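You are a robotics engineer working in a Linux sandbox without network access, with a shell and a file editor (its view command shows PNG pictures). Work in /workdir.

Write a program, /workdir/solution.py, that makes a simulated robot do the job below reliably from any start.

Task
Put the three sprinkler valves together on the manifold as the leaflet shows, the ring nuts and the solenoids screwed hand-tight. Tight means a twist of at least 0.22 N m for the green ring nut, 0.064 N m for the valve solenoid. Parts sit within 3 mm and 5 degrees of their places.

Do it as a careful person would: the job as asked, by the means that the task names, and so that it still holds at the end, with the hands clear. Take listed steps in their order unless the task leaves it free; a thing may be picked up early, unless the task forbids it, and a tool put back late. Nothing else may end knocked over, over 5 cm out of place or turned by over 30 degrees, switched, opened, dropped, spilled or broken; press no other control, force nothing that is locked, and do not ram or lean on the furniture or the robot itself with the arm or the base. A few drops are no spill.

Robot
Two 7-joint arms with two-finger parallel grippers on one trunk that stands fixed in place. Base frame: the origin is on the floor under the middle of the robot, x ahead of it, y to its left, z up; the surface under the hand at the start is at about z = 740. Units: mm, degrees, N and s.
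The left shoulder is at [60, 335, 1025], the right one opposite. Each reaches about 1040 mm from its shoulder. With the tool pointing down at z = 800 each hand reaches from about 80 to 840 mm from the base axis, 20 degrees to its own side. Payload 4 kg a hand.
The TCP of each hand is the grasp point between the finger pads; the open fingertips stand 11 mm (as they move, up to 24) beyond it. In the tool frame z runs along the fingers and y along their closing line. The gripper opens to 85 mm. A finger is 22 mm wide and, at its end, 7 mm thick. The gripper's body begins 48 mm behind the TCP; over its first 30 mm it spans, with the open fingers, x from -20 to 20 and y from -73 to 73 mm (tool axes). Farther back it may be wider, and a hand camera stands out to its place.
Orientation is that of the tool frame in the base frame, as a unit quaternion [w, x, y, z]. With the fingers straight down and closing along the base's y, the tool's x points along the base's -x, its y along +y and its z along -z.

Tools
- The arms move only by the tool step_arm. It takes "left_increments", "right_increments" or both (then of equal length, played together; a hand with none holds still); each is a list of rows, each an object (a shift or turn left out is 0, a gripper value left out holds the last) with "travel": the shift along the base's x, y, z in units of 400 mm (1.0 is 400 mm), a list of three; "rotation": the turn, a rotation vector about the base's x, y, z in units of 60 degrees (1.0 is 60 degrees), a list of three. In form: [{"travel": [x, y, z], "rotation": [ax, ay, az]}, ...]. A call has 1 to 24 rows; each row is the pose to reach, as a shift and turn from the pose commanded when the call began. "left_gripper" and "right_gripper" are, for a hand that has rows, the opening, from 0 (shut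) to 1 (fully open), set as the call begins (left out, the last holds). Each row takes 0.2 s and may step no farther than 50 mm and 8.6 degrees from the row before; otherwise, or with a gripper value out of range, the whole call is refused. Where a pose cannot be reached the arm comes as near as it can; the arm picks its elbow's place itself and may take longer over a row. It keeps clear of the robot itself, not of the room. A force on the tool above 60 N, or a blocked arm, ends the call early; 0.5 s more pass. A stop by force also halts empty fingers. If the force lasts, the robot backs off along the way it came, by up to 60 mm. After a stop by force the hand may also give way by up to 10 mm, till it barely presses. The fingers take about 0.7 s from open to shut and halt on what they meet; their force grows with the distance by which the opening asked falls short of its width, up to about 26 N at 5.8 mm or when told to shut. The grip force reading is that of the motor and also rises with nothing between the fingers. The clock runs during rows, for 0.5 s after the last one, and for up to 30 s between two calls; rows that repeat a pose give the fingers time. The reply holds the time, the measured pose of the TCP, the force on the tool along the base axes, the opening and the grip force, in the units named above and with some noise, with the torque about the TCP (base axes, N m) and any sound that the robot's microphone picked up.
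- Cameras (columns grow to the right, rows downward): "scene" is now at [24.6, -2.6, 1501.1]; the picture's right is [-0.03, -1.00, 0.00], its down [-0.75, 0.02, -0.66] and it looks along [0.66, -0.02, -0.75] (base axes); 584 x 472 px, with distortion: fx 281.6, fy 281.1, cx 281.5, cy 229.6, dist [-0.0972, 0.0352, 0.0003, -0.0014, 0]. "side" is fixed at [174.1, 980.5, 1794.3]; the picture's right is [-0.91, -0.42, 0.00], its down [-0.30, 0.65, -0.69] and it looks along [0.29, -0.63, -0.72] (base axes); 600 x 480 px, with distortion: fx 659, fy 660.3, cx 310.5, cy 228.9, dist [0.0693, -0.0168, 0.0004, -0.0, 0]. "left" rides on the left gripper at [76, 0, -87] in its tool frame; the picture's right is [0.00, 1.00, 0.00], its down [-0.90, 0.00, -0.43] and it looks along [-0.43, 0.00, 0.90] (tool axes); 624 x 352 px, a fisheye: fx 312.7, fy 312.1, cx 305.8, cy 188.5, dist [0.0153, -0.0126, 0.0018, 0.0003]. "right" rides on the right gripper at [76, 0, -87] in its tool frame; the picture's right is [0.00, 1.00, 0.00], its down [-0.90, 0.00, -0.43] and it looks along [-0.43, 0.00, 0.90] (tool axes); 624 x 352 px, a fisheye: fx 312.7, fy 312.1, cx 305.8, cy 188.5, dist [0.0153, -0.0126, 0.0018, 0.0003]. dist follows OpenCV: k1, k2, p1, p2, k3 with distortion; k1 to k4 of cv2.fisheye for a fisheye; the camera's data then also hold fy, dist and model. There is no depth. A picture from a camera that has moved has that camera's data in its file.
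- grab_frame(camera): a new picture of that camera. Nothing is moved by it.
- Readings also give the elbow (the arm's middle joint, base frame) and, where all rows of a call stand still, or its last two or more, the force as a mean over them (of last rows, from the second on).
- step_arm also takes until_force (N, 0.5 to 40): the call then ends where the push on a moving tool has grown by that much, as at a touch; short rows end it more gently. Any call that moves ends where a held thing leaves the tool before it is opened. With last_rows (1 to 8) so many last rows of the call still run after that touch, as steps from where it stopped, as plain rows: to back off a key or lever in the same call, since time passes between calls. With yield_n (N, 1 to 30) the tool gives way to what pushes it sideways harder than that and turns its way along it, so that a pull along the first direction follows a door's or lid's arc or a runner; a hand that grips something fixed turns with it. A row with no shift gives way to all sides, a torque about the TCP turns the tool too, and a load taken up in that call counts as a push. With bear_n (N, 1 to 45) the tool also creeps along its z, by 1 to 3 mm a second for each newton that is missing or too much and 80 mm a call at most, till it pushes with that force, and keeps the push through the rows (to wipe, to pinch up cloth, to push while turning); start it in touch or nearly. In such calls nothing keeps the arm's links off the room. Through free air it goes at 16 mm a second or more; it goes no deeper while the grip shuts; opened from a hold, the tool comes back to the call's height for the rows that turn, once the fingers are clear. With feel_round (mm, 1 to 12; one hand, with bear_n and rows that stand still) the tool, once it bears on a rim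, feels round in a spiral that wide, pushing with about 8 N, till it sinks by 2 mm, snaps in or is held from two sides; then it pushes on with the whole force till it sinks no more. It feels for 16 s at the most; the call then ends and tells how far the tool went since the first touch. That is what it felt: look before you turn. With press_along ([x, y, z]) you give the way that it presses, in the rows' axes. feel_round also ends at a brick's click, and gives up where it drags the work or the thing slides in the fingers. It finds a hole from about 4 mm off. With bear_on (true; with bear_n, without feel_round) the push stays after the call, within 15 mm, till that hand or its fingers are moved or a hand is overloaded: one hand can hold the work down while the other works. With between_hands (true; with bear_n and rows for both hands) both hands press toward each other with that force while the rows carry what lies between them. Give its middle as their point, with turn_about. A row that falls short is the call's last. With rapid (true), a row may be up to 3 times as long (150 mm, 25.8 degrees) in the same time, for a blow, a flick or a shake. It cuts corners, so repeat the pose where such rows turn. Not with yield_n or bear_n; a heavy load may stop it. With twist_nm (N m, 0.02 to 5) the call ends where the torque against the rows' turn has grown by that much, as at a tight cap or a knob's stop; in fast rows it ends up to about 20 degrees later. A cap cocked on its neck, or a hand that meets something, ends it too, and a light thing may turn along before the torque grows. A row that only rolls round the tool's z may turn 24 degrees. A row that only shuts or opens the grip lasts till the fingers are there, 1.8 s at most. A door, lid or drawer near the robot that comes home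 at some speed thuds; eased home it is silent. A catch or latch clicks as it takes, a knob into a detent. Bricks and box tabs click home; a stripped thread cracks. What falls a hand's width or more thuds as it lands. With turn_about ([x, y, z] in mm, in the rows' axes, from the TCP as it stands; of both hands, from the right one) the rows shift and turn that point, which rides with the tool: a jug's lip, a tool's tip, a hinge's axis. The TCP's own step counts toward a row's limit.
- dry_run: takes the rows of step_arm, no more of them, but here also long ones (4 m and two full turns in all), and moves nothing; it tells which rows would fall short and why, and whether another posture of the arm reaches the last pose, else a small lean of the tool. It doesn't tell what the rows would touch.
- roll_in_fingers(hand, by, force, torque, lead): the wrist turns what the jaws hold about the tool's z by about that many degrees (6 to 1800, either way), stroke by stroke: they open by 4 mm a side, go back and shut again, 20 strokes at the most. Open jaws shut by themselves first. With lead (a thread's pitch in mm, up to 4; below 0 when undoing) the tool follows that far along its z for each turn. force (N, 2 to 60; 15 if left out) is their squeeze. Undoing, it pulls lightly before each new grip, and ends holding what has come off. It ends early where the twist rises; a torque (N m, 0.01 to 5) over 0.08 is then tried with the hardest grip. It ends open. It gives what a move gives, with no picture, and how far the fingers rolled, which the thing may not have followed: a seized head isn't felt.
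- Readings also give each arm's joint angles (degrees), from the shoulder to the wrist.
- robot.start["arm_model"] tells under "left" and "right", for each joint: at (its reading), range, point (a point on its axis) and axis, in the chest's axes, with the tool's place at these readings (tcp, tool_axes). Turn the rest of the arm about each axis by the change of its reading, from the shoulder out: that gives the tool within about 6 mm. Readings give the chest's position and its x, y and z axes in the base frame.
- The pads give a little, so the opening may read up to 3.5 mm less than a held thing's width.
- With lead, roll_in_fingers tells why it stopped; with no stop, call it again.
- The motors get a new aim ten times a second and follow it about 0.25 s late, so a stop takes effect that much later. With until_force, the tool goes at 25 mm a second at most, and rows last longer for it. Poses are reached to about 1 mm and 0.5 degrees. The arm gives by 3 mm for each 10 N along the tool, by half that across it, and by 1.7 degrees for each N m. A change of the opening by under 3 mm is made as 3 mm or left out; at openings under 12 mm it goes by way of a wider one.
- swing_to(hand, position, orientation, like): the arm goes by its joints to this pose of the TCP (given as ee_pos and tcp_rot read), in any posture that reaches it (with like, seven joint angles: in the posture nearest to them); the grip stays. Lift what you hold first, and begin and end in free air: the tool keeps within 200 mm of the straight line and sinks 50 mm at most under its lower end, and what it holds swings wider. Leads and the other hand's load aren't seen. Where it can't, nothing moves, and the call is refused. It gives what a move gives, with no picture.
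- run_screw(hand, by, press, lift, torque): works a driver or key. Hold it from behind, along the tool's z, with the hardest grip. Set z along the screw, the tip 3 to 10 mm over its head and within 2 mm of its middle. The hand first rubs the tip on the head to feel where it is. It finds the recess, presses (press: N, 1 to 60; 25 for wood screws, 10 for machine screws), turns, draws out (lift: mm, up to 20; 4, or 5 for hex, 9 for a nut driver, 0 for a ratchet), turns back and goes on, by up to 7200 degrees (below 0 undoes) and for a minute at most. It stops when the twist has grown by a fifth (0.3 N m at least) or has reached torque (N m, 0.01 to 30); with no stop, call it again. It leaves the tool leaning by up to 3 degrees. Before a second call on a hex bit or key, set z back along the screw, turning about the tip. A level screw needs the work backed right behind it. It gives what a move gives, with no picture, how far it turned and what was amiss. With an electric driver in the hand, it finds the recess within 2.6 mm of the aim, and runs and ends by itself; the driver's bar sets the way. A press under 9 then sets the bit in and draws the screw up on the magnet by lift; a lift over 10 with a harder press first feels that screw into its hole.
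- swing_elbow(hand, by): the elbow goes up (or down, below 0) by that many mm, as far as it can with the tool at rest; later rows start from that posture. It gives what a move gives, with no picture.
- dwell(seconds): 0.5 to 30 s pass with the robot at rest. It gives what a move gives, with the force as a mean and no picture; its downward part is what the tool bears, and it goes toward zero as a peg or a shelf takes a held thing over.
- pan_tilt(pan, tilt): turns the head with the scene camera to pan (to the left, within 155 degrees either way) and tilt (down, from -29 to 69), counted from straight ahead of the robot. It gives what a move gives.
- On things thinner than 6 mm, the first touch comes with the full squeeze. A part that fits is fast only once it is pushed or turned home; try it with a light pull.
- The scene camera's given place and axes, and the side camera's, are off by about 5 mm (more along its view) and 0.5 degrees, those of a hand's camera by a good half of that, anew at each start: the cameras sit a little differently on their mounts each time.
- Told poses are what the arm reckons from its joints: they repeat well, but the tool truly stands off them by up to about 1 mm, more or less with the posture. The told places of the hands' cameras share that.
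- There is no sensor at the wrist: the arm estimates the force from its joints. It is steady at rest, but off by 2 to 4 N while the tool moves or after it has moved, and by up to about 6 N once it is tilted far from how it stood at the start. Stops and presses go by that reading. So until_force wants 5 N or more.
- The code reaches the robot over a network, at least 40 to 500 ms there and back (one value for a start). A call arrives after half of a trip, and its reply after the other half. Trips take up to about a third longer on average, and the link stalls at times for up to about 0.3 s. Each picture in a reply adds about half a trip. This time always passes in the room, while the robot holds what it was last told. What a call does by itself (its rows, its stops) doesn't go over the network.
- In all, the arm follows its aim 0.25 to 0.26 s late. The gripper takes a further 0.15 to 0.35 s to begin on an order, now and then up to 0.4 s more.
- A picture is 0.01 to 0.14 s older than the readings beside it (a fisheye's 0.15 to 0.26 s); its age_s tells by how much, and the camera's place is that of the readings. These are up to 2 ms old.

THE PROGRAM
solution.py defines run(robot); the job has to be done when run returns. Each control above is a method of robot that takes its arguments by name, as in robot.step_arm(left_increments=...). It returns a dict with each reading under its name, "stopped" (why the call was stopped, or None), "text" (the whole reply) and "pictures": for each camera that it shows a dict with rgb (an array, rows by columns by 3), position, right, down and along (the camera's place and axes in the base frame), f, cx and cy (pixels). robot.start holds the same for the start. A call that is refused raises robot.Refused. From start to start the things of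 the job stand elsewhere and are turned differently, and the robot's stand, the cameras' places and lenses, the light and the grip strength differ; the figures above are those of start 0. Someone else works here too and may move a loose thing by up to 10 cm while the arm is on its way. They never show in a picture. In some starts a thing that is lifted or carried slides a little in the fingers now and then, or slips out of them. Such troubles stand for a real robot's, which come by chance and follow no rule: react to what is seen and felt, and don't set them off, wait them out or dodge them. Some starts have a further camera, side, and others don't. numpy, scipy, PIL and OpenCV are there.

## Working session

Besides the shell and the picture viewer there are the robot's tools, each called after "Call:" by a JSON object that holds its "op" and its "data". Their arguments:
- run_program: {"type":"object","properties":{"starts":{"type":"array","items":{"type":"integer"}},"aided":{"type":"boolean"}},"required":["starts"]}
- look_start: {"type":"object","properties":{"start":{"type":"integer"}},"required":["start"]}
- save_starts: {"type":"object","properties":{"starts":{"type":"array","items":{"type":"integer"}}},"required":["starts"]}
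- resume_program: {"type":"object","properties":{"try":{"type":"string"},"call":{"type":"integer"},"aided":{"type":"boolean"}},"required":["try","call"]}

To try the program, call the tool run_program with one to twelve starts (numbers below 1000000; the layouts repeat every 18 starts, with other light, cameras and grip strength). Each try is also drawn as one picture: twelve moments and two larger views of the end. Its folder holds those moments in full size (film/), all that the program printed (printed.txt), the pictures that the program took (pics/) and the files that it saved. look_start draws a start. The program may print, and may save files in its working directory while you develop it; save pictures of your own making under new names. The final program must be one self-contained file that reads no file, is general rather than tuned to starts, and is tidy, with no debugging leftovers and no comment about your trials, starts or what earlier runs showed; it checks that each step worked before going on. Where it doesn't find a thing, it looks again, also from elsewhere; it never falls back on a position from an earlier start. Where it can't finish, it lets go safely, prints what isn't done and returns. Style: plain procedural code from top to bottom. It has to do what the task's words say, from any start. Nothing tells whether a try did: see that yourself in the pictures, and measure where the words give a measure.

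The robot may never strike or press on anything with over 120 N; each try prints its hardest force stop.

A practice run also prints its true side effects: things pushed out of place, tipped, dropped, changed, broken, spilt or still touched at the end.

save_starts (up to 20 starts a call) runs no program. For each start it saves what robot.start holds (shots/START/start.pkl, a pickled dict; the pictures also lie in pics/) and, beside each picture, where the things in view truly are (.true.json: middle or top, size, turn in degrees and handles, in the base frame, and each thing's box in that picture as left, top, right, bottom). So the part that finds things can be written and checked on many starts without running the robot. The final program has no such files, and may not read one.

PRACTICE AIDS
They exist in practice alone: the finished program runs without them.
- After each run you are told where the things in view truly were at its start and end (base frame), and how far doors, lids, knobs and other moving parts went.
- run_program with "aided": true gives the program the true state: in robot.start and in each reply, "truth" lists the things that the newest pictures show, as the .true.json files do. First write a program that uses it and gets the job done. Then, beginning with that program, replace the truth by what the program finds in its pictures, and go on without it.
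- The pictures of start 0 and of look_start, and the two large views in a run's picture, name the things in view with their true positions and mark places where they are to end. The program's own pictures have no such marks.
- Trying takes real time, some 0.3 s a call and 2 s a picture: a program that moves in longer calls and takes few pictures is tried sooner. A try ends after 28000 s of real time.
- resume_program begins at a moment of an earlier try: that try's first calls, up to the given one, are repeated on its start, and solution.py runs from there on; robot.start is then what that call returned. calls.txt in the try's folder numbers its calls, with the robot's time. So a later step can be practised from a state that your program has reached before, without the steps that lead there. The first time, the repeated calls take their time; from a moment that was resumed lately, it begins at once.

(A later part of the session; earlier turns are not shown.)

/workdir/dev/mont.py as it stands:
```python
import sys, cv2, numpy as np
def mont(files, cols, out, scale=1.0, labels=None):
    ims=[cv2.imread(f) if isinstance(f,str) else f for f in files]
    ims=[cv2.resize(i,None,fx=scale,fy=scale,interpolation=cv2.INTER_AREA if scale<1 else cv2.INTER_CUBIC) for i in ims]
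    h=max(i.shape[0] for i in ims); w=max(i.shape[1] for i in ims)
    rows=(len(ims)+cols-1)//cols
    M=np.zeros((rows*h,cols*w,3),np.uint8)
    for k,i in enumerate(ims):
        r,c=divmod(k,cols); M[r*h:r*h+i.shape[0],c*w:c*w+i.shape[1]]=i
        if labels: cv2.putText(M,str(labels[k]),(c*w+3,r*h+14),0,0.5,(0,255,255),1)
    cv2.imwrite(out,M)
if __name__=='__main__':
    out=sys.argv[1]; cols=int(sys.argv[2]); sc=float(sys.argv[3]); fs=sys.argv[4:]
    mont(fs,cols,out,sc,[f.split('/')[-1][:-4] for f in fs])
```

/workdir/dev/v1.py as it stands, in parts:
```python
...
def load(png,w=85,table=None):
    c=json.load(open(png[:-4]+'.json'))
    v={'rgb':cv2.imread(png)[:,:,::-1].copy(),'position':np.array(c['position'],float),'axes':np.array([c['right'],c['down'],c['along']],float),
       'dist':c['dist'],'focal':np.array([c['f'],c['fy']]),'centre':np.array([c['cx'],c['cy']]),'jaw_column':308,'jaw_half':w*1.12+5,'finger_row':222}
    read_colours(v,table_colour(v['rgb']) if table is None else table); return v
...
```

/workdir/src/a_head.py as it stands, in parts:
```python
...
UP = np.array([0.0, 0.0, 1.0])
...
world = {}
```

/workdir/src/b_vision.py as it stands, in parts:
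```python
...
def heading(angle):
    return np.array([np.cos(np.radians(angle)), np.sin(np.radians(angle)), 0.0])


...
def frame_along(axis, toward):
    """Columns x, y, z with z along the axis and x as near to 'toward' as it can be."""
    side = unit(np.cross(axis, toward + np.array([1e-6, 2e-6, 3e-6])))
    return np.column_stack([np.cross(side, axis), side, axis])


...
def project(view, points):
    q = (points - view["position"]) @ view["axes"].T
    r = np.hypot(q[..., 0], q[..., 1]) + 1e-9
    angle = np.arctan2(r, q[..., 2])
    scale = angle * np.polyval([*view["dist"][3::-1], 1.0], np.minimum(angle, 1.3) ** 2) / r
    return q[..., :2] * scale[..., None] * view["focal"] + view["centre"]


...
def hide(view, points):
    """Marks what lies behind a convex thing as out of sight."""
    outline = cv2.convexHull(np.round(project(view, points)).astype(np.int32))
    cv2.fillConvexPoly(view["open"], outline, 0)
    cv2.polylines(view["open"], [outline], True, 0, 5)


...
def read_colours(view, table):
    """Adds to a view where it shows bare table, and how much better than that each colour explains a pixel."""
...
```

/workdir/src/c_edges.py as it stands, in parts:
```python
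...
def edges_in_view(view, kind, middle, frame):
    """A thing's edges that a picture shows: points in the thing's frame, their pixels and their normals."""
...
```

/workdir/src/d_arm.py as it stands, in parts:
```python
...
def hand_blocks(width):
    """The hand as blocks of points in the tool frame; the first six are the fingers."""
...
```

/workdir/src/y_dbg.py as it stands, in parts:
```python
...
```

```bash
    """An arm with its elbow up: its reach, the twist, bend and roll of its wrist, and the elbow's height."""
    frame = tool_frame(*pose[3:])
    line = pose[:3] - WRIST * frame[:, 2] - SHOULDER[hand]
    reach, side = np.linalg.norm(line), unit(np.cross(UP, line))
    along = (UPPER_ARM ** 2 - FOREARM ** 2 + reach ** 2) / (2 * reach)
    elbow = unit(line) * along + np.cross(unit(line), side) * np.sqrt(max(UPPER_ARM ** 2 - along ** 2, 0))
    forearm = unit(line - elbow)
    hinge = unit(np.cross(forearm, frame[:, 2]))
    roll = np.degrees(np.arctan2(np.cross(frame[:, 1], hinge) @ frame[:, 2], hinge @ frame[:, 1])) % 360
    return reach, angle_between(side, hinge), angle_between(forearm, frame[:, 2]), roll, SHOULDER[hand][2] + elbow[2]


def can_reach(hand, pose):
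    """Whether an arm reaches a pose with some room left in its joints."""
    reach, twist, bend, roll, _ = posture(hand, pose)
    return REACH[0] + 4 < reach < REACH[1] - 4 and twist < 135 and 18 < bend < 106 and 30 < roll < 330


# ---------------------------------------------------------------- a map of heights

def cell_of(points):
    cells = np.round((np.asarray(points)[..., :2] - MAP_CORNER) / MAP_CELL).astype(int)
    return tuple(np.moveaxis(np.clip(cells, 0, np.array(MAP_SIZE) - 1), -1, 0))


@lru_cache(maxsize=None)
def map_places():
    x, y = np.meshgrid(*[np.arange(size) * MAP_CELL for size in MAP_SIZE], indexing="ij")
    return np.dstack([x + MAP_CORNER[0], y + MAP_CORNER[1], np.full(MAP_SIZE, TABLE)])


def footprint(points):
    """The map's cells under a convex thing."""
    mask = np.zeros(MAP_SIZE, np.uint8)
    cv2.fillConvexPoly(mask, cv2.convexHull(np.column_stack(cell_of(points)[::-1]).astype(np.int32)), 1)
    return mask > 0


def grown(layer, margin):
    size = 2 * int(round(margin / MAP_CELL)) + 1
    return cv2.dilate(layer.astype(np.float32), cv2.getStructuringElement(cv2.MORPH_ELLIPSE, (size, size)))


def on_fixture(name, x, y, z):
    """A point given in the frame of the manifold or the holder."""
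    return at_height(world[name]["at"] + turned(world[name]["yaw"]) @ [x, y, 0], z)


def valve_place(valve, z):
    return on_fixture("manifold", (valve - 1) * VALVE_PITCH, 0, z)


def block(name, low, high, top):
    return np.array([on_fixture(name, x, y, top) for x in (low[0], high[0]) for y in (low[1], high[1])])


def fixtures():
    """The manifold, with what is built on it, and the holder: as convex sets of points."""
    half = np.array(HOLDER_SIZE) / 2
    solids = [block("manifold", *BOARD), block("manifold", *PIPE), block("holder", -half, half, HOLDER_TOP)]
    for valve, count in enumerate(world["built"]):
        x = (valve - 1) * VALVE_PITCH
        solids.append(block("manifold", (x - 16, -55), (x + 16, 50), TABLE + 48))
        solids.append(np.array([valve_place(valve, TABLE + 66) + 26 * heading(angle) for angle in range(0, 360, 20)]))
        solids += [hull_points(kind, valve_place(valve, SEAT[kind] + length(kind) / 2), UP) for kind in STACK[:count]]
    return solids


def room_heights():
    """The heights of what is neither a part nor a fixture: the walls, the leaflet and odds and ends."""
    seen = cv2.morphologyEx(world["bare"].astype(np.uint8), cv2.MORPH_OPEN, np.ones((3, 3), np.uint8))
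    _, label, stats, _ = cv2.connectedComponentsWithStats(seen, connectivity=4)
    seen = label == 1 + stats[1:, cv2.CC_STAT_AREA].argmax()
    rows, columns = (np.nonzero(count > 0.2 * count.max())[0] for count in (seen.sum(1), seen.sum(0)))
    top = np.zeros(MAP_SIZE, bool)
    top[rows[0]:rows[-1] + 1, columns[0]:columns[-1] + 1] = True
    unknown = cv2.morphologyEx((top & ~seen).astype(np.uint8), cv2.MORPH_OPEN, np.ones((4, 4), np.uint8))
    heights = np.where(unknown, TABLE + 55, TABLE).astype(np.float32)
    count, label, stats, _ = cv2.connectedComponentsWithStats(unknown)
    for patch in (label == i for i in range(1, count) if stats[i, cv2.CC_STAT_AREA] * MAP_CELL ** 2 > 25000):
        front = -grown(-np.where(patch.any(0), patch.argmax(0), MAP_SIZE[0])[None], 40)
        behind = (np.arange(MAP_SIZE[0])[:, None] - front) * MAP_CELL
        heights[patch] = TABLE + np.minimum(275, 15 + 2.2 * behind[patch])
    heights[rows[-1] + 4:] = heights[:, :max(columns[0] - 15, 0)] = 2000
    return heights, top


def height_map(hand, without=None):
    """The top of everything that a hand must keep clear of."""
    if "room" not in world:
        return np.full(MAP_SIZE, TABLE + 275, np.float32)
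    heights = world["room"].copy()
    loose = [hull_points(part["kind"], part["at"], part["axis"]) for part in world["parts"] if part is not without]
    idle = np.array([tool(other(hand))[0] + 90 * heading(angle) + 500 * UP for angle in range(0, 360, 30)])
    for points in fixtures() + loose + [idle]:
        heights = np.maximum(heights, footprint(points) * np.float32(points[:, 2].max()))
    return heights


def headroom(heights, points, pose):
    """How far a hand at this pose could still sink."""
    placed = pose[:3] + points @ tool_frame(*pose[3:]).T
    return np.min(placed[:, 2] - heights[cell_of(placed)])


# ---------------------------------------------------------------- moving

def between(start, end, step):
    """Poses along a straight line, the start left out."""
    change = end - start
    count = int(max(1, np.ceil(np.linalg.norm(change[:3]) / step), np.ceil(np.linalg.norm(change[3:]) / 7.5)))
    return [start + change * k / count for k in range(1, count + 1)]


def rows_for(hand, poses):
    position, frame = tool(hand)
    turns = [Rotation.from_matrix(tool_frame(*pose[3:]) @ frame.T).as_rotvec(degrees=True) for pose in poses]
    return [{"travel": ((pose[:3] - position) / 400).tolist(), "rotation": (turn / 60).tolist()}
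            for pose, turn in zip(poses, turns)]


def still_rows(count):
    return [{"travel": [0, 0, 0], "rotation": [0, 0, 0]}] * count


def step(hand, rows, **options):
    """One call of step_arm; notes when a held part has gone."""
    reply = command("step_arm", **{f"{hand}_increments": rows}, **options)
    held = world["held"]
    log("step", hand, len(rows), options, pose_of(hand), "w", reading(hand, "grip_width"), "F", reading(hand, "wrist_force"), reply["stopped"] or "", notes())  #dbg
    if held and held["hand"] == hand and reading(hand, "grip_width") < held["width"] - 4:
        world["held"] = None
        raise RuntimeError(f"the {held['kind']} slipped out of the fingers")
    return reply


def set_grip(hand, width):
    step(hand, still_rows(4), **{f"{hand}_gripper": min(width / 85, 1.0)})


def slide(hand, goal, pace=12.0):
    """Goes straight to a pose nearby and settles there."""
    start = pose_of(hand)
    path = between(start, np.array([*goal[:3], start[3] + wrapped(goal[3] - start[3]), goal[4]]), pace)
    for first in range(0, len(path), 22):
        poses = path[first:first + 22]
        step(hand, rows_for(hand, poses + 2 * poses[-1:]))


def feel_down(hand, goal, force=7.0):
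    """Goes gently straight to a pose; tells whether it met something on the way."""
    start = pose_of(hand)
    goal = np.array([*goal[:3], start[3] + wrapped(goal[3] - start[3]), goal[4]])
    path = between(start, goal, max(2.0, np.linalg.norm(goal[:3] - start[:3]) / 21))
    return step(hand, rows_for(hand, path + 2 * path[-1:]), until_force=force)["stopped"] is not None


def raise_elbow(hand):
    if reading(hand, "elbow")[2] < posture(hand, pose_of(hand))[4] - (45 if hand == "left" else 20):
        log("elbow", hand, reading(hand, "elbow"), posture(hand, pose_of(hand))[4])  #dbg
        command("swing_elbow", hand=hand, by=300)


def pulled_in(hand, pose):
    """The pose, moved toward or away from the shoulder till the arm spans it."""
    line = pose[:3] - WRIST * tool_frame(*pose[3:])[:, 2] - SHOULDER[hand]
    limits = [np.sqrt(max(reach ** 2 - line[2] ** 2, 150 ** 2)) for reach in (REACH[0] + 1, REACH[1] - 1)]
    out = np.hypot(line[0], line[1])
    return shifted(pose, (np.clip(out, *limits) - out) * unit(at_height(line, 0)))


def sweep(hand, start, end, level):
    """Poses on one level, in an arc about the shoulder."""
    ends = [np.array([apart(pose, SHOULDER[hand]), facing(hand, pose, 0), *pose[3:]]) for pose in (start, end)]
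    change = ends[1] - ends[0]
    span = np.hypot(change[0], np.radians(change[1]) * max(ends[0][0], ends[1][0]))
    count = int(max(1, np.ceil(span / 20), np.ceil(np.linalg.norm(change[2:]) / 7.5)))
    arc = [ends[0] + change * k / count for k in range(count + 1)]
    return [pulled_in(hand, np.array([*at_height(SHOULDER[hand] + out * heading(way), level), yaw, tilt]))
            for out, way, yaw, tilt in arc]


def joints_allow(hand, path):
    """Whether the wrist can follow a path that begins where the hand is."""
    reach, twist, bend, roll, _ = np.array([posture(hand, pose) for pose in path]).T
    actual = 180 + reading(hand, "joint angles")[6] * (-1 if hand == "left" else 1)
    roll = np.degrees(np.unwrap(np.radians(roll)))
    roll += 360 * np.round((actual - roll[0]) / 360)
    return (np.all((roll > min(15, roll[0] - 5)) & (roll < max(345, roll[0] + 5))) and np.all(twist < max(150, twist[0] + 5))
            and np.all((bend > min(10, bend[0] - 2)) & (bend < max(113, bend[0] + 2))))


def plan_route(hand, goal, width):
    """Up, across at the lowest level that is clear, and down; None where there is no such way."""
    start, held = pose_of(hand), world["held"]
    heights = grown(height_map(hand), 16)
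    points = hand_points(max(width, reading(hand, "grip_width")), held if held and held["hand"] == hand else None)
    turn = wrapped(goal[3] - start[3])
    for level in np.arange(max(start[2], goal[2]), 1130, 15):
        for whole in (0, -360 * np.sign(turn)):
            end = np.array([*goal[:3], start[3] + turn + whole, goal[4]])
            across = sweep(hand, start, end, level)
            if joints_allow(hand, [start] + across + [end]) and all(headroom(heights, points, pose) > 12 for pose in across):
                path = between(start, across[0], 25) + across[:1]
                for pose in across[1:]:
                    path += between(path[-1], pose, 40)
                return path + across[-1:] + between(across[-1], end, 25)
    return None


def travel(hand, goal, width=None):
    """Takes a hand to a pose, clear of everything; it opens to 'width' as it sets off."""
    raise_elbow(hand)
    path = plan_route(hand, goal, width or 0)
    if path is None:
        raise RuntimeError(f"no clear way for the {hand} hand")
    options = {f"{hand}_gripper": min(width / 85, 1.0)} if width else {}
    while path:
        poses, path = path[:22], path[22:]
        rows = rows_for(hand, poses + ([] if path else 2 * poses[-1:]))
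        if "fall short" in world["robot"].dry_run(**{f"{hand}_increments": rows})["text"]:
            log("DRY", world["robot"].dry_run(**{f"{hand}_increments": rows})["text"], reading(hand, "joint angles"), poses[-1], posture(hand, poses[-1]))  #dbg
            raise RuntimeError(f"the {hand} arm cannot follow its way")
        reply = step(hand, rows, **options)
        if np.linalg.norm(tool(hand)[0] - poses[-1][:3]) > 8:
            raise RuntimeError(f"the {hand} hand did not arrive: {reply['stopped']}")
        raise_elbow(hand)


def park(hand):
    if apart(tool(hand)[0], PARK[hand]) > 10:
        travel(hand, np.array([*PARK[hand], facing(hand, PARK[hand], 180), 0]), 85)
EOF
cat > src/e_look.py <<'EOF'


# ---------------------------------------------------------------- looking

def look(hand):
    """A picture from a hand's camera, with its colours read and the fingers masked."""
    picture = world["robot"].grab_frame(camera=hand)["pictures"][hand]
    view = {"rgb": np.asarray(picture["rgb"]), "position": np.array(picture["position"], float),
            "axes": np.array([picture["right"], picture["down"], picture["along"]], float), "dist": list(picture["dist"]),
            "focal": np.array([picture["f"], picture["fy"]]), "centre": np.array([picture["cx"], picture["cy"]])}
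    view = remounted(view, world["mount"].get(hand, np.zeros(6)))
    view["open"] = np.pad(np.ones(np.array(view["rgb"].shape[:2]) - 6, np.float32), 3)
    position, frame = tool(hand)
    for points in hand_blocks(int(round(float(reading(hand, "grip_width")))))[:6]:
        hide(view, position + points @ frame.T)
    if hand not in world["table colour"]:
        world["table colour"][hand] = table_colour(view["rgb"])
    read_colours(view, world["table colour"][hand])
    keep_view(hand, view)  #dbg
    return view


def on_table(part):
    """Whether something that looks like a part lies on the table top, and not on a fixture or the leaflet."""
    cell = cell_of(part["at"])
    return (world["top"][cell] and world["room"][cell] < TABLE + 60
            and not any(footprint(points)[cell] for points in fixtures()))


def note_parts(view):
    """Brings the list of loose parts up to date with a picture; gives those that it shows."""
    def gone(part):
        there = match_part(view, part["kind"], part["at"], part["axis"], grid(0, 1))
        return there["shown"] > 0.9 and there["bare"] > 0.85 and there["range"] < 1.2 * max(part["range"], 400)

    found = [part for part in find_parts(view) if on_table(part)]
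    world["parts"] = [part for part in world["parts"] if not gone(part)]
    for part in found:
        near = [known for known in world["parts"] if apart(known["at"], part["at"]) < 26]
        if all(part["range"] < max(1.1 * known["range"], 260) for known in near):
            world["parts"] = [known for known in world["parts"] if apart(known["at"], part["at"]) >= 26] + [part]
    return found


def note_table(views, covered):
    """Adds the bare table in these views, and what lies under the things in 'covered', to the map of the room."""
    for view in views:
        pixels = project(view, map_places())
        steep = unit(view["position"] - map_places())[..., 2] > 0.45
        world["bare"] |= steep & in_sight(view, pixels) & (sample(view["bare"], pixels) > 0.75)
    for points in covered:
        world["bare"] |= grown(footprint(points), 14) > 0
    world["room"], world["top"] = room_heights()


def survey(round_number):
    """Looks over the whole table with both hands, from other angles in each round."""
    views, skew = [], (0, 35, -35)[round_number % 3]
    stations = {"right": ((620, -170, -22), (420, -200, 0)),
                "left": ((400, 130, 0), (600, 130, -22), (620, 440, -22), (400, 470, 0))}
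    for hand, places in stations.items():
        for x, y, tilt in places:
            travel(hand, np.array([x, y, 1060, facing(hand, (x, y), 180 + skew), tilt]), 85)
            views.append(look(hand))
        if hand == "right":
            park(hand)
    for name, turn in (("manifold", 360), ("holder", 180)):
        rough = find_fixture(views, name, (550, 100), 480, 6, range(0, turn, 5))
        best = find_fixture(views, name, rough["at"], 200, 2, rough["yaw"] + np.arange(-5, 5.1))
        log("fixture", name, rough, best)  #dbg
        if best["fit"] > 0.5:
            world[name] = best
        elif name not in world:
            raise RuntimeError(f"the {name} was not found")
    note_table(views, fixtures())
    for view in views:
        note_parts(view)
    note_table([], [hull_points(part["kind"], part["at"], part["axis"]) for part in world["parts"]])
    log_parts()  #dbg


def overlook(hand, place, height, roll):
    """A pose from which a hand's camera has a place in the upper middle of its picture."""
    yaw = facing(hand, place, roll)
    ahead = 76 - 0.27 * (height + 87)
    return pulled_in(hand, np.array([*(place + height * UP + ahead * heading(yaw)), yaw, 0]))


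def measure_holder(views, error=None):
    """Measures the holder by its edges; given a first guess of it, also how the camera sits on its mount."""
    def place(values, view):
        seen = view if error is None else remounted(view, values[3:])
        return seen, at_height(values, HOLDER_TOP), turned(values[2])

    start = [*world["holder"]["at"][:2], world["holder"]["yaw"], *([] if error is None else error)]
    values, share = fit_edges("holder", views, place, start, (12, 9, 6, 4, 3, 2, 2))
    log("holder", values, share)  #dbg
    if share < 0.45:
        raise RuntimeError("the holder is not where it was seen")
    world["holder"] = {"at": at_height(values, 0), "yaw": values[2]}
    return values[3:]


def calibrate(hand):
    """Finds how a hand's camera really sits, from pictures of the holder at several rolls of the wrist."""
    views, middle = [], on_fixture("holder", 0, 0, HOLDER_TOP)
    for roll, height in ((180, 220), (120, 120), (50, 170), (235, 130), (305, 170)):
        travel(hand, overlook(hand, middle, height, roll), 85)
        views.append(look(hand))
    world["holder"] = find_fixture(views, "holder", middle, 230, 2, world["holder"]["yaw"] + np.arange(-30, 30.1, 1.5))
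    world["mount"][hand] = measure_holder(views, np.zeros(6))
EOF
cat > src/y_dbg.py <<'EOF'


import pickle, os  #dbg
np.set_printoptions(precision=1, suppress=True, linewidth=220)  #dbg
def fmt(a):  #dbg
    if isinstance(a, (float, np.floating)): return f"{a:.2f}"  #dbg
    if isinstance(a, dict): return "{" + ", ".join(f"{k}: {fmt(v)}" for k, v in a.items()) + "}"  #dbg
    if isinstance(a, (tuple, list)): return "(" + ", ".join(fmt(v) for v in a) + ")"  #dbg
    if isinstance(a, np.ndarray) and a.ndim == 1 and len(a) and abs(a).max() < 12: return np.array2string(a, precision=2)  #dbg
    return str(a)  #dbg
def log(*a):  #dbg
    print(f"{world['reply']['clock']:.0f}", *[fmt(x) for x in a], flush=True)  #dbg
def notes():  #dbg
    r = world["reply"]  #dbg
    return " | ".join(l for l in r["text"].split("\n") if l and not l.startswith(("left_", "right_", "chest", "head", "clock", "left joints allow", "right joints allow", "stopped")))[:300]  #dbg
def log_parts():  #dbg
    for p in sorted(world["parts"], key=lambda p: p["kind"]): log("  part", p["kind"], p["at"], round(bearing(p["axis"])), round(p["axis"][2], 2), "like", p["likeness"], "halo", p["halo"], "range", round(p["range"]))  #dbg
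def keep_view(hand, view):  #dbg
    world["nview"] = n = world.get("nview", 0) + 1  #dbg
    d = {k: view[k] for k in ("position", "axes", "dist", "focal", "centre")}  #dbg
    d.update(png=cv2.imencode(".png", view["rgb"][..., ::-1])[1], hand=hand, tool=tool(hand), width=float(reading(hand, "grip_width")), table=world["table colour"][hand], mount=world["mount"].get(hand))  #dbg
    d["world"] = {k: world.get(k) for k in ("manifold", "holder", "parts", "held", "built")}  #dbg
    pickle.dump(d, open(f"view{n:03d}.pkl", "wb")); log("VIEW", n, hand)  #dbg
def keep_world(name):  #dbg
    pickle.dump({k: v for k, v in world.items() if k != "robot"}, open(name + ".pkl", "wb"))  #dbg
EOF
cat > src/z_run.py <<'EOF'


def run(robot):
    world.clear()
    world.update({"robot": robot, "reply": robot.start, "mount": {}, "table colour": {}, "parts": [], "held": None,
                  "built": [0, 0, 0], "bare": np.zeros(MAP_SIZE, bool)})
    survey(0)
    calibrate("left")
    for v in range(3):
        travel("left", overlook("left", valve_place(v, 806), 70, 180), 85)
        view = look("left")
        log("valve", valve_place(v, 0), measure(view, "valve", valve_place(v, SEAT["valve"] + length("valve") / 2), UP, 8))
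    keep_world("world")
EOF
cat > dev/build.sh <<'EOF'
#!/bin/bash
# build.sh [final]: joins src/*.py into solution.py; "final" drops the debugging lines
cd /workdir
if [ "$1" = final ]; then cat $(ls src/*.py | grep -v y_dbg) | grep -v '#dbg$' > solution.py; else cat src/*.py > solution.py; fi
python3 -c "import ast;ast.parse(open('/workdir/solution.py').read())" && wc -l solution.py
EOF
chmod +x dev/build.sh; dev/build.sh; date
```

```text
890 solution.py
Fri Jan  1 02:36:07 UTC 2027
```

Call:
{"op": "run_program", "data": {"starts": [0,3]}}

```text
start 0: the program crashed; ended at 2 s after 1 calls; force stops 0; side effects: none; picture: runs/014_start0/film.png
truly, at the start (base frame, mm): sprinkler manifold middle [551.0, 62.0, 773.0], turned 92.0 degrees; valve diaphragm middle [514.0, 290.0, 753.0], turned -30.0 degrees; valve spring middle [590.0, 322.0, 749.0], turned -148.0 degrees; valve bonnet middle [345.0, -60.0, 756.0], turned -176.0 degrees; valve diaphragm middle [781.0, 388.0, 753.0], turned 146.0 degrees; valve spring middle [430.0, 165.0, 749.0], turned 166.0 degrees; valve bonnet middle [403.0, -154.0, 756.0], turned -100.0 degrees; valve diaphragm middle [678.0, 109.0, 753.0], turned -14.0 degrees; valve spring middle [656.0, 330.0, 749.0], turned 119.0 degrees; valve bonnet middle [587.0, -146.0, 756.0], turned 110.0 degrees; green ring nut middle [500.0, -233.0, 749.0], turned 78.0 degrees; valve solenoid middle [461.0, -151.0, 754.0], turned -124.0 degrees; green ring nut middle [413.0, -340.0, 749.0], turned 122.0 degrees; valve solenoid middle [404.0, 223.0, 754.0], turned -44.0 degrees; green ring nut middle [636.0, -281.0, 749.0], turned -90.0 degrees; valve solenoid middle [330.0, 359.0, 754.0], turned -30.0 degrees
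truly, at the end (base frame, mm): sprinkler manifold middle [551.0, 62.0, 773.0], turned 92.0 degrees; valve diaphragm middle [514.0, 290.0, 753.0], turned -30.0 degrees; valve spring middle [590.0, 322.0, 749.0], turned -148.0 degrees; valve bonnet middle [345.0, -60.0, 756.0], turned -176.0 degrees; valve diaphragm middle [781.0, 388.0, 753.0], turned 146.0 degrees; valve spring middle [430.0, 165.0, 749.0], turned 166.0 degrees; valve bonnet middle [403.0, -154.0, 756.0], turned -100.0 degrees; valve diaphragm middle [678.0, 109.0, 753.0], turned -14.0 degrees; valve spring middle [656.0, 330.0, 749.0], turned 119.0 degrees; valve bonnet middle [587.0, -146.0, 756.0], turned 110.0 degrees; green ring nut middle [500.0, -233.0, 749.0], turned 78.0 degrees; valve solenoid middle [461.0, -151.0, 754.0], turned -124.0 degrees; green ring nut middle [413.0, -340.0, 749.0], turned 122.0 degrees; valve solenoid middle [404.0, 223.0, 754.0], turned -44.0 degrees; green ring nut middle [636.0, -281.0, 749.0], turned -90.0 degrees; valve solenoid middle [330.0, 359.0, 754.0], turned -30.0 degrees
0 elbow right [ 229.1 -437.9 1394.9] 1428.51
Traceback (most recent call last):
  File "solution.py", line 884, in run
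    survey(0)
    ~~~~~~^^^
  File "solution.py", line 804, in survey
    travel(hand, np.array([x, y, 1060, facing(hand, (x, y), 180 + skew), tilt]), 85)
    ~~~~~~^^^^^^^^^^^^^^^^^^^^^^^^^^^^^^^^^^^^^^^^^^^^^^^^^^^^^^^^^^^^^^^^^^^^^^^^^^
  File "solution.py", line 723, in travel
    path = plan_route(hand, goal, width or 0)
  File "solution.py", line 706, in plan_route
    points = hand_points(max(width, reading(hand, "grip_width")), held if held and held["hand"] == hand else None)
  File "solution.py", line 506, in hand_points
    return np.vstack(hand_blocks(int(round(width))) + load)
                                     ~~~~~^^^^^^^
TypeError: type numpy.ndarray doesn't define __round__ method

start 3: the program ran to its end; ended at 81 s after 53 calls; force stops 0; side effects: none; picture: runs/014_start3/film.png
truly, at the start (base frame, mm): sprinkler manifold middle [465.0, 151.0, 773.0], turned -98.0 degrees; valve diaphragm middle [544.0, 523.0, 753.0], turned -91.0 degrees; valve spring middle [599.0, 224.0, 749.0], turned 53.0 degrees; valve bonnet middle [322.0, -214.0, 756.0], turned 89.0 degrees; valve diaphragm middle [370.0, 473.0, 753.0], turned -98.0 degrees; valve spring middle [355.0, 395.0, 749.0], turned 178.0 degrees; valve bonnet middle [323.0, -325.0, 756.0], turned 84.0 degrees; valve diaphragm middle [576.0, 388.0, 753.0], turned -55.0 degrees; valve spring middle [511.0, 430.0, 749.0], turned 14.0 degrees; valve bonnet middle [520.0, -132.0, 756.0], turned -95.0 degrees; green ring nut middle [428.0, -139.0, 749.0], turned -58.0 degrees; valve solenoid middle [218.0, 304.0, 754.0], turned 34.0 degrees; green ring nut middle [302.0, -127.0, 749.0], turned -57.0 degrees; valve solenoid middle [205.0, -131.0, 754.0], turned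 176.0 degrees; green ring nut middle [559.0, -247.0, 749.0], turned 146.0 degrees; valve solenoid middle [315.0, 333.0, 754.0], turned -6.0 degrees
truly, at the end (base frame, mm): sprinkler manifold middle [465.0, 151.0, 773.0], turned -98.0 degrees; valve diaphragm middle [544.0, 523.0, 753.0], turned -91.0 degrees; valve spring middle [599.0, 224.0, 749.0], turned 53.0 degrees; valve bonnet middle [322.0, -214.0, 756.0], turned 89.0 degrees; valve diaphragm middle [370.0, 473.0, 753.0], turned -98.0 degrees; valve spring middle [355.0, 395.0, 749.0], turned 178.0 degrees; valve bonnet middle [323.0, -325.0, 756.0], turned 84.0 degrees; valve diaphragm middle [576.0, 388.0, 753.0], turned -55.0 degrees; valve spring middle [511.0, 430.0, 749.0], turned 14.0 degrees; valve bonnet middle [520.0, -132.0, 756.0], turned -95.0 degrees; green ring nut middle [428.0, -139.0, 749.0], turned -58.0 degrees; valve solenoid middle [218.0, 304.0, 754.0], turned 34.0 degrees; green ring nut middle [302.0, -127.0, 749.0], turned -57.0 degrees; valve solenoid middle [205.0, -131.0, 754.0], turned 176.0 degrees; green ring nut middle [559.0, -247.0, 749.0], turned 146.0 degrees; valve solenoid middle [315.0, 333.0, 754.0], turned -6.0 degrees
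 0 1.00 like 0.80 halo 0.99 range 450
38   part bonnet [795.9 566.1 756.5] 0 1.00 like 0.67 halo 0.61 range 451
38   part diaphragm [546.2 524.7 753. ] 0 1.00 like 0.87 halo 0.98 range 438
38   part diaphragm [771.6 653.2 753. ] 0 1.00 like 0.67 halo 0.60 range 478
38   part diaphragm [371.9 474.  753. ] 0 1.00 like 0.84 halo 1.00 range 409
38   part diaphragm [577.1 389.4 753. ] 0 1.00 like 0.83 halo 0.71 range 424
38   part nut [ 559.  -247.7  749. ] 0 1.00 like 0.74 halo 0.70 range 409
38   part nut [ 425.6 -139.2  749. ] 0 1.00 like 0.67 halo 0.92 range 403
38   part nut [ 302.6 -127.8  749. ] 0 1.00 like 0.61 halo 0.99 range 482
38   part solenoid [318.8 335.2 754. ] 90 0.00 like 0.49 halo 0.99 range 453
38   part solenoid [222.6 307.5 754. ] 120 0.00 like 0.47 halo 1.00 range 504
38   part spring [ 761.2 -391.9  749. ] 0 1.00 like 0.26 halo 0.54 range 492
38   part spring [357.4 393.5 749. ] 0 1.00 like 1.32 halo 0.74 range 512
38   part spring [511.8 428.6 749. ] 0 1.00 like 0.95 halo 1.00 range 524
38   part spring [600.1 225.9 749. ] 0 1.00 like 0.83 halo 1.00 range 501
46 step left 22 {left_gripper: 1.00} [ 312.7  126.4 1060.1 -219.3   -0.1] w 85.0 F [0.  0.6 0.3]  
48 step left 10 {left_gripper: 1.00} [ 272.1   93.   977.8 -228.8    0. ] w 85.0 F [-0.3  1.7 -0.8]  
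48 VIEW 7 left
52 step left 17 {left_gripper: 1.00} [274.8 116.7 878.4  71.3  -0.1] w 85.0 F [ 0.1 -0.1 -0.8]  
52 VIEW 8 left
57 step left 17 {left_gripper: 1.00} [275.1  97.9 928.5   0.8   0.2] w 85.0 F [-0.3 -0.2 -1.8]  
57 VIEW 9 left
62 step left 22 {left_gripper: 1.00} [ 255.2   96.2  928.2 -210.5   -0. ] w 85.0 F [ 0.1 -0.8  0.7]  
64 step left 10 {left_gripper: 1.00} [ 249.9   96.2  887.9 -174.2   -0.2] w 85.0 F [-1.3 -0.9 -0.5]  
64 VIEW 10 left
69 step left 17 {left_gripper: 1.00} [ 266.5   92.1  927.5 -103.6    0.3] w 85.0 F [ 0.3 -0.7  0.3]  
69 VIEW 11 left
69 holder [264.2 101.   90.    0.1  -0.   -1.7   0.5  -0.1   0. ] 1.00
74 step left 21 {left_gripper: 1.00} [ 436.1  253.3  876.1 -191.8   -0.1] w 85.0 F [-0.8 -0.6  0.4]  
74 VIEW 12 left
74 valve [468.9 245.8   0. ] ([462.1 246.8 795.4], [0. 0. 1.], 0.69)
78 step left 11 {left_gripper: 1.00} [ 423.6  165.3  876.4 -205.1   -0.2] w 85.0 F [0.1 0.4 0.6]  
78 VIEW 13 left
78 valve [454. 152.   0.] ([449.5 153.  795.4], [0. 0. 1.], 0.70)
81 step left 11 {left_gripper: 1.00} [ 412.6   78.5  875.8 -216.3    0.1] w 85.0 F [ 0.3  0.4 -1.4]  
81 VIEW 14 left
81 valve [439.1  58.2   0. ] ([436.8  59.  795.4], [0. 0. 1.], 0.77)
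```

```bash
cd /workdir; ls runs/014_start3 | head -30 | tr '\n' ' '; grep -v "step" runs/014_start3/printed.txt | head -32 | cut -c1-200; cat > dev/off.py <<'EOF'
import sys,glob,pickle,time,json; sys.path.insert(0,'/workdir/dev')
from mont import mont
_src=''.join(open(f).read() for f in sorted(glob.glob('/workdir/src/*.py')))
exec(compile(_src,'sol','exec'))
def log(*a): print(*[fmt(x) for x in a])
def view_of(run,n,setworld=False):
    d=pickle.load(open(glob.glob(f'/workdir/runs/{run}*/view{n:03d}.pkl')[0],'rb'))
    v=dict(d); v['rgb']=cv2.imdecode(d['png'],1)[...,::-1].copy()
    v['open']=np.pad(np.ones(np.array(v['rgb'].shape[:2])-6,np.float32),3)
    for p in hand_blocks(int(round(d['width'])))[:6]: hide(v,d['tool'][0]+p@d['tool'][1].T)
    read_colours(v,d['table'])
    if setworld: world.update(d['world'])
    return v
def pic(v,gamma=0.75,mask=True):
    im=(255*(v['rgb'][...,::-1]/255.)**gamma).astype('uint8').copy()
    if mask: cv2.drawContours(im,cv2.findContours((v['open']>0).astype('uint8'),cv2.RETR_LIST,cv2.CHAIN_APPROX_NONE)[0],-1,(255,0,255),1)
    return im
def drawn(v,kind,middle,axis=UP,s=3,h=60,gamma=0.6,frame=None,im=None,col=(255,255,0)):
    P,U,N=edges_in_view(v,kind,middle,frame_along(axis,heading(45)) if frame is None else frame); c=project(v,middle)
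    M=np.array([[s,0,h*s-c[0]*s],[0,s,h*s-c[1]*s]])
    im=cv2.warpAffine((255*(v['rgb'][...,::-1]/255.)**gamma).astype('uint8'),M,(int(2*h*s),int(2*h*s)),flags=cv2.INTER_CUBIC)
    for u in U: cv2.circle(im,tuple(int(k) for k in np.round(M@[*u,1])),0 if s<3 else 1,col,-1)
    return im
def mapim(H,parts=()):
    im=cv2.applyColorMap(np.clip((H-740)**.5*14,0,255).astype('uint8'),cv2.COLORMAP_TURBO)
    im[~world['top']]//=2
    return np.ascontiguousarray(im[::-1,::-1])
EOF
python3 - <<'EOF'
exec(open('/workdir/dev/off.py').read())
O=[pic(view_of('014_start3',n)) for n in range(1,9)]
world.update(pickle.load(open('runs/014_start3/world.pkl','rb')))
O.append(mapim(height_map('left')))
mont(O,3,'dev/m1.png',0.8)
EOF
```

```text
calls.txt film film.png pics printed.txt solution.py view001.pkl view002.pkl view003.pkl view004.pkl view005.pkl view006.pkl view007.pkl view008.pkl view009.pkl view010.pkl view011.pkl view012.pkl view013.pkl view014.pkl world.pkl 0 elbow right [ 248.  -489.9 1365.9] 1430.18
9 VIEW 1 right
14 VIEW 2 right
24 VIEW 3 left
29 VIEW 4 left
34 VIEW 5 left
38 VIEW 6 left
38 fixture manifold {at: [454. 154.   0.], yaw: 260, fit: 0.76} {at: [454. 152.   0.], yaw: 261.00, fit: 0.85}
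38 fixture holder {at: [268. 100.   0.], yaw: 90, fit: 0.83} {at: [268.  98.   0.], yaw: 90.00, fit: 0.97}
38   part bonnet [ 518.5 -131.8  756.5] 0 1.00 like 0.96 halo 0.74 range 392
38   part bonnet [ 320.5 -212.3  756.5] 0 1.00 like 0.81 halo 1.00 range 427
38   part bonnet [ 322.1 -324.1  756.5] 0 1.00 like 0.80 halo 0.99 range 450
38   part bonnet [795.9 566.1 756.5] 0 1.00 like 0.67 halo 0.61 range 451
38   part diaphragm [546.2 524.7 753. ] 0 1.00 like 0.87 halo 0.98 range 438
38   part diaphragm [771.6 653.2 753. ] 0 1.00 like 0.67 halo 0.60 range 478
38   part diaphragm [371.9 474.  753. ] 0 1.00 like 0.84 halo 1.00 range 409
38   part diaphragm [577.1 389.4 753. ] 0 1.00 like 0.83 halo 0.71 range 424
38   part nut [ 559.  -247.7  749. ] 0 1.00 like 0.74 halo 0.70 range 409
38   part nut [ 425.6 -139.2  749. ] 0 1.00 like 0.67 halo 0.92 range 403
38   part nut [ 302.6 -127.8  749. ] 0 1.00 like 0.61 halo 0.99 range 482
38   part solenoid [318.8 335.2 754. ] 90 0.00 like 0.49 halo 0.99 range 453
38   part solenoid [222.6 307.5 754. ] 120 0.00 like 0.47 halo 1.00 range 504
38   part spring [ 761.2 -391.9  749. ] 0 1.00 like 0.26 halo 0.54 range 492
38   part spring [357.4 393.5 749. ] 0 1.00 like 1.32 halo 0.74 range 512
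38   part spring [511.8 428.6 749. ] 0 1.00 like 0.95 halo 1.00 range 524
38   part spring [600.1 225.9 749. ] 0 1.00 like 0.83 halo 1.00 range 501
48 VIEW 7 left
52 VIEW 8 left
57 VIEW 9 left
64 VIEW 10 left
69 VIEW 11 left
69 holder [264.2 101.   90.    0.1  -0.   -1.7   0.5  -0.1   0. ] 1.00
```

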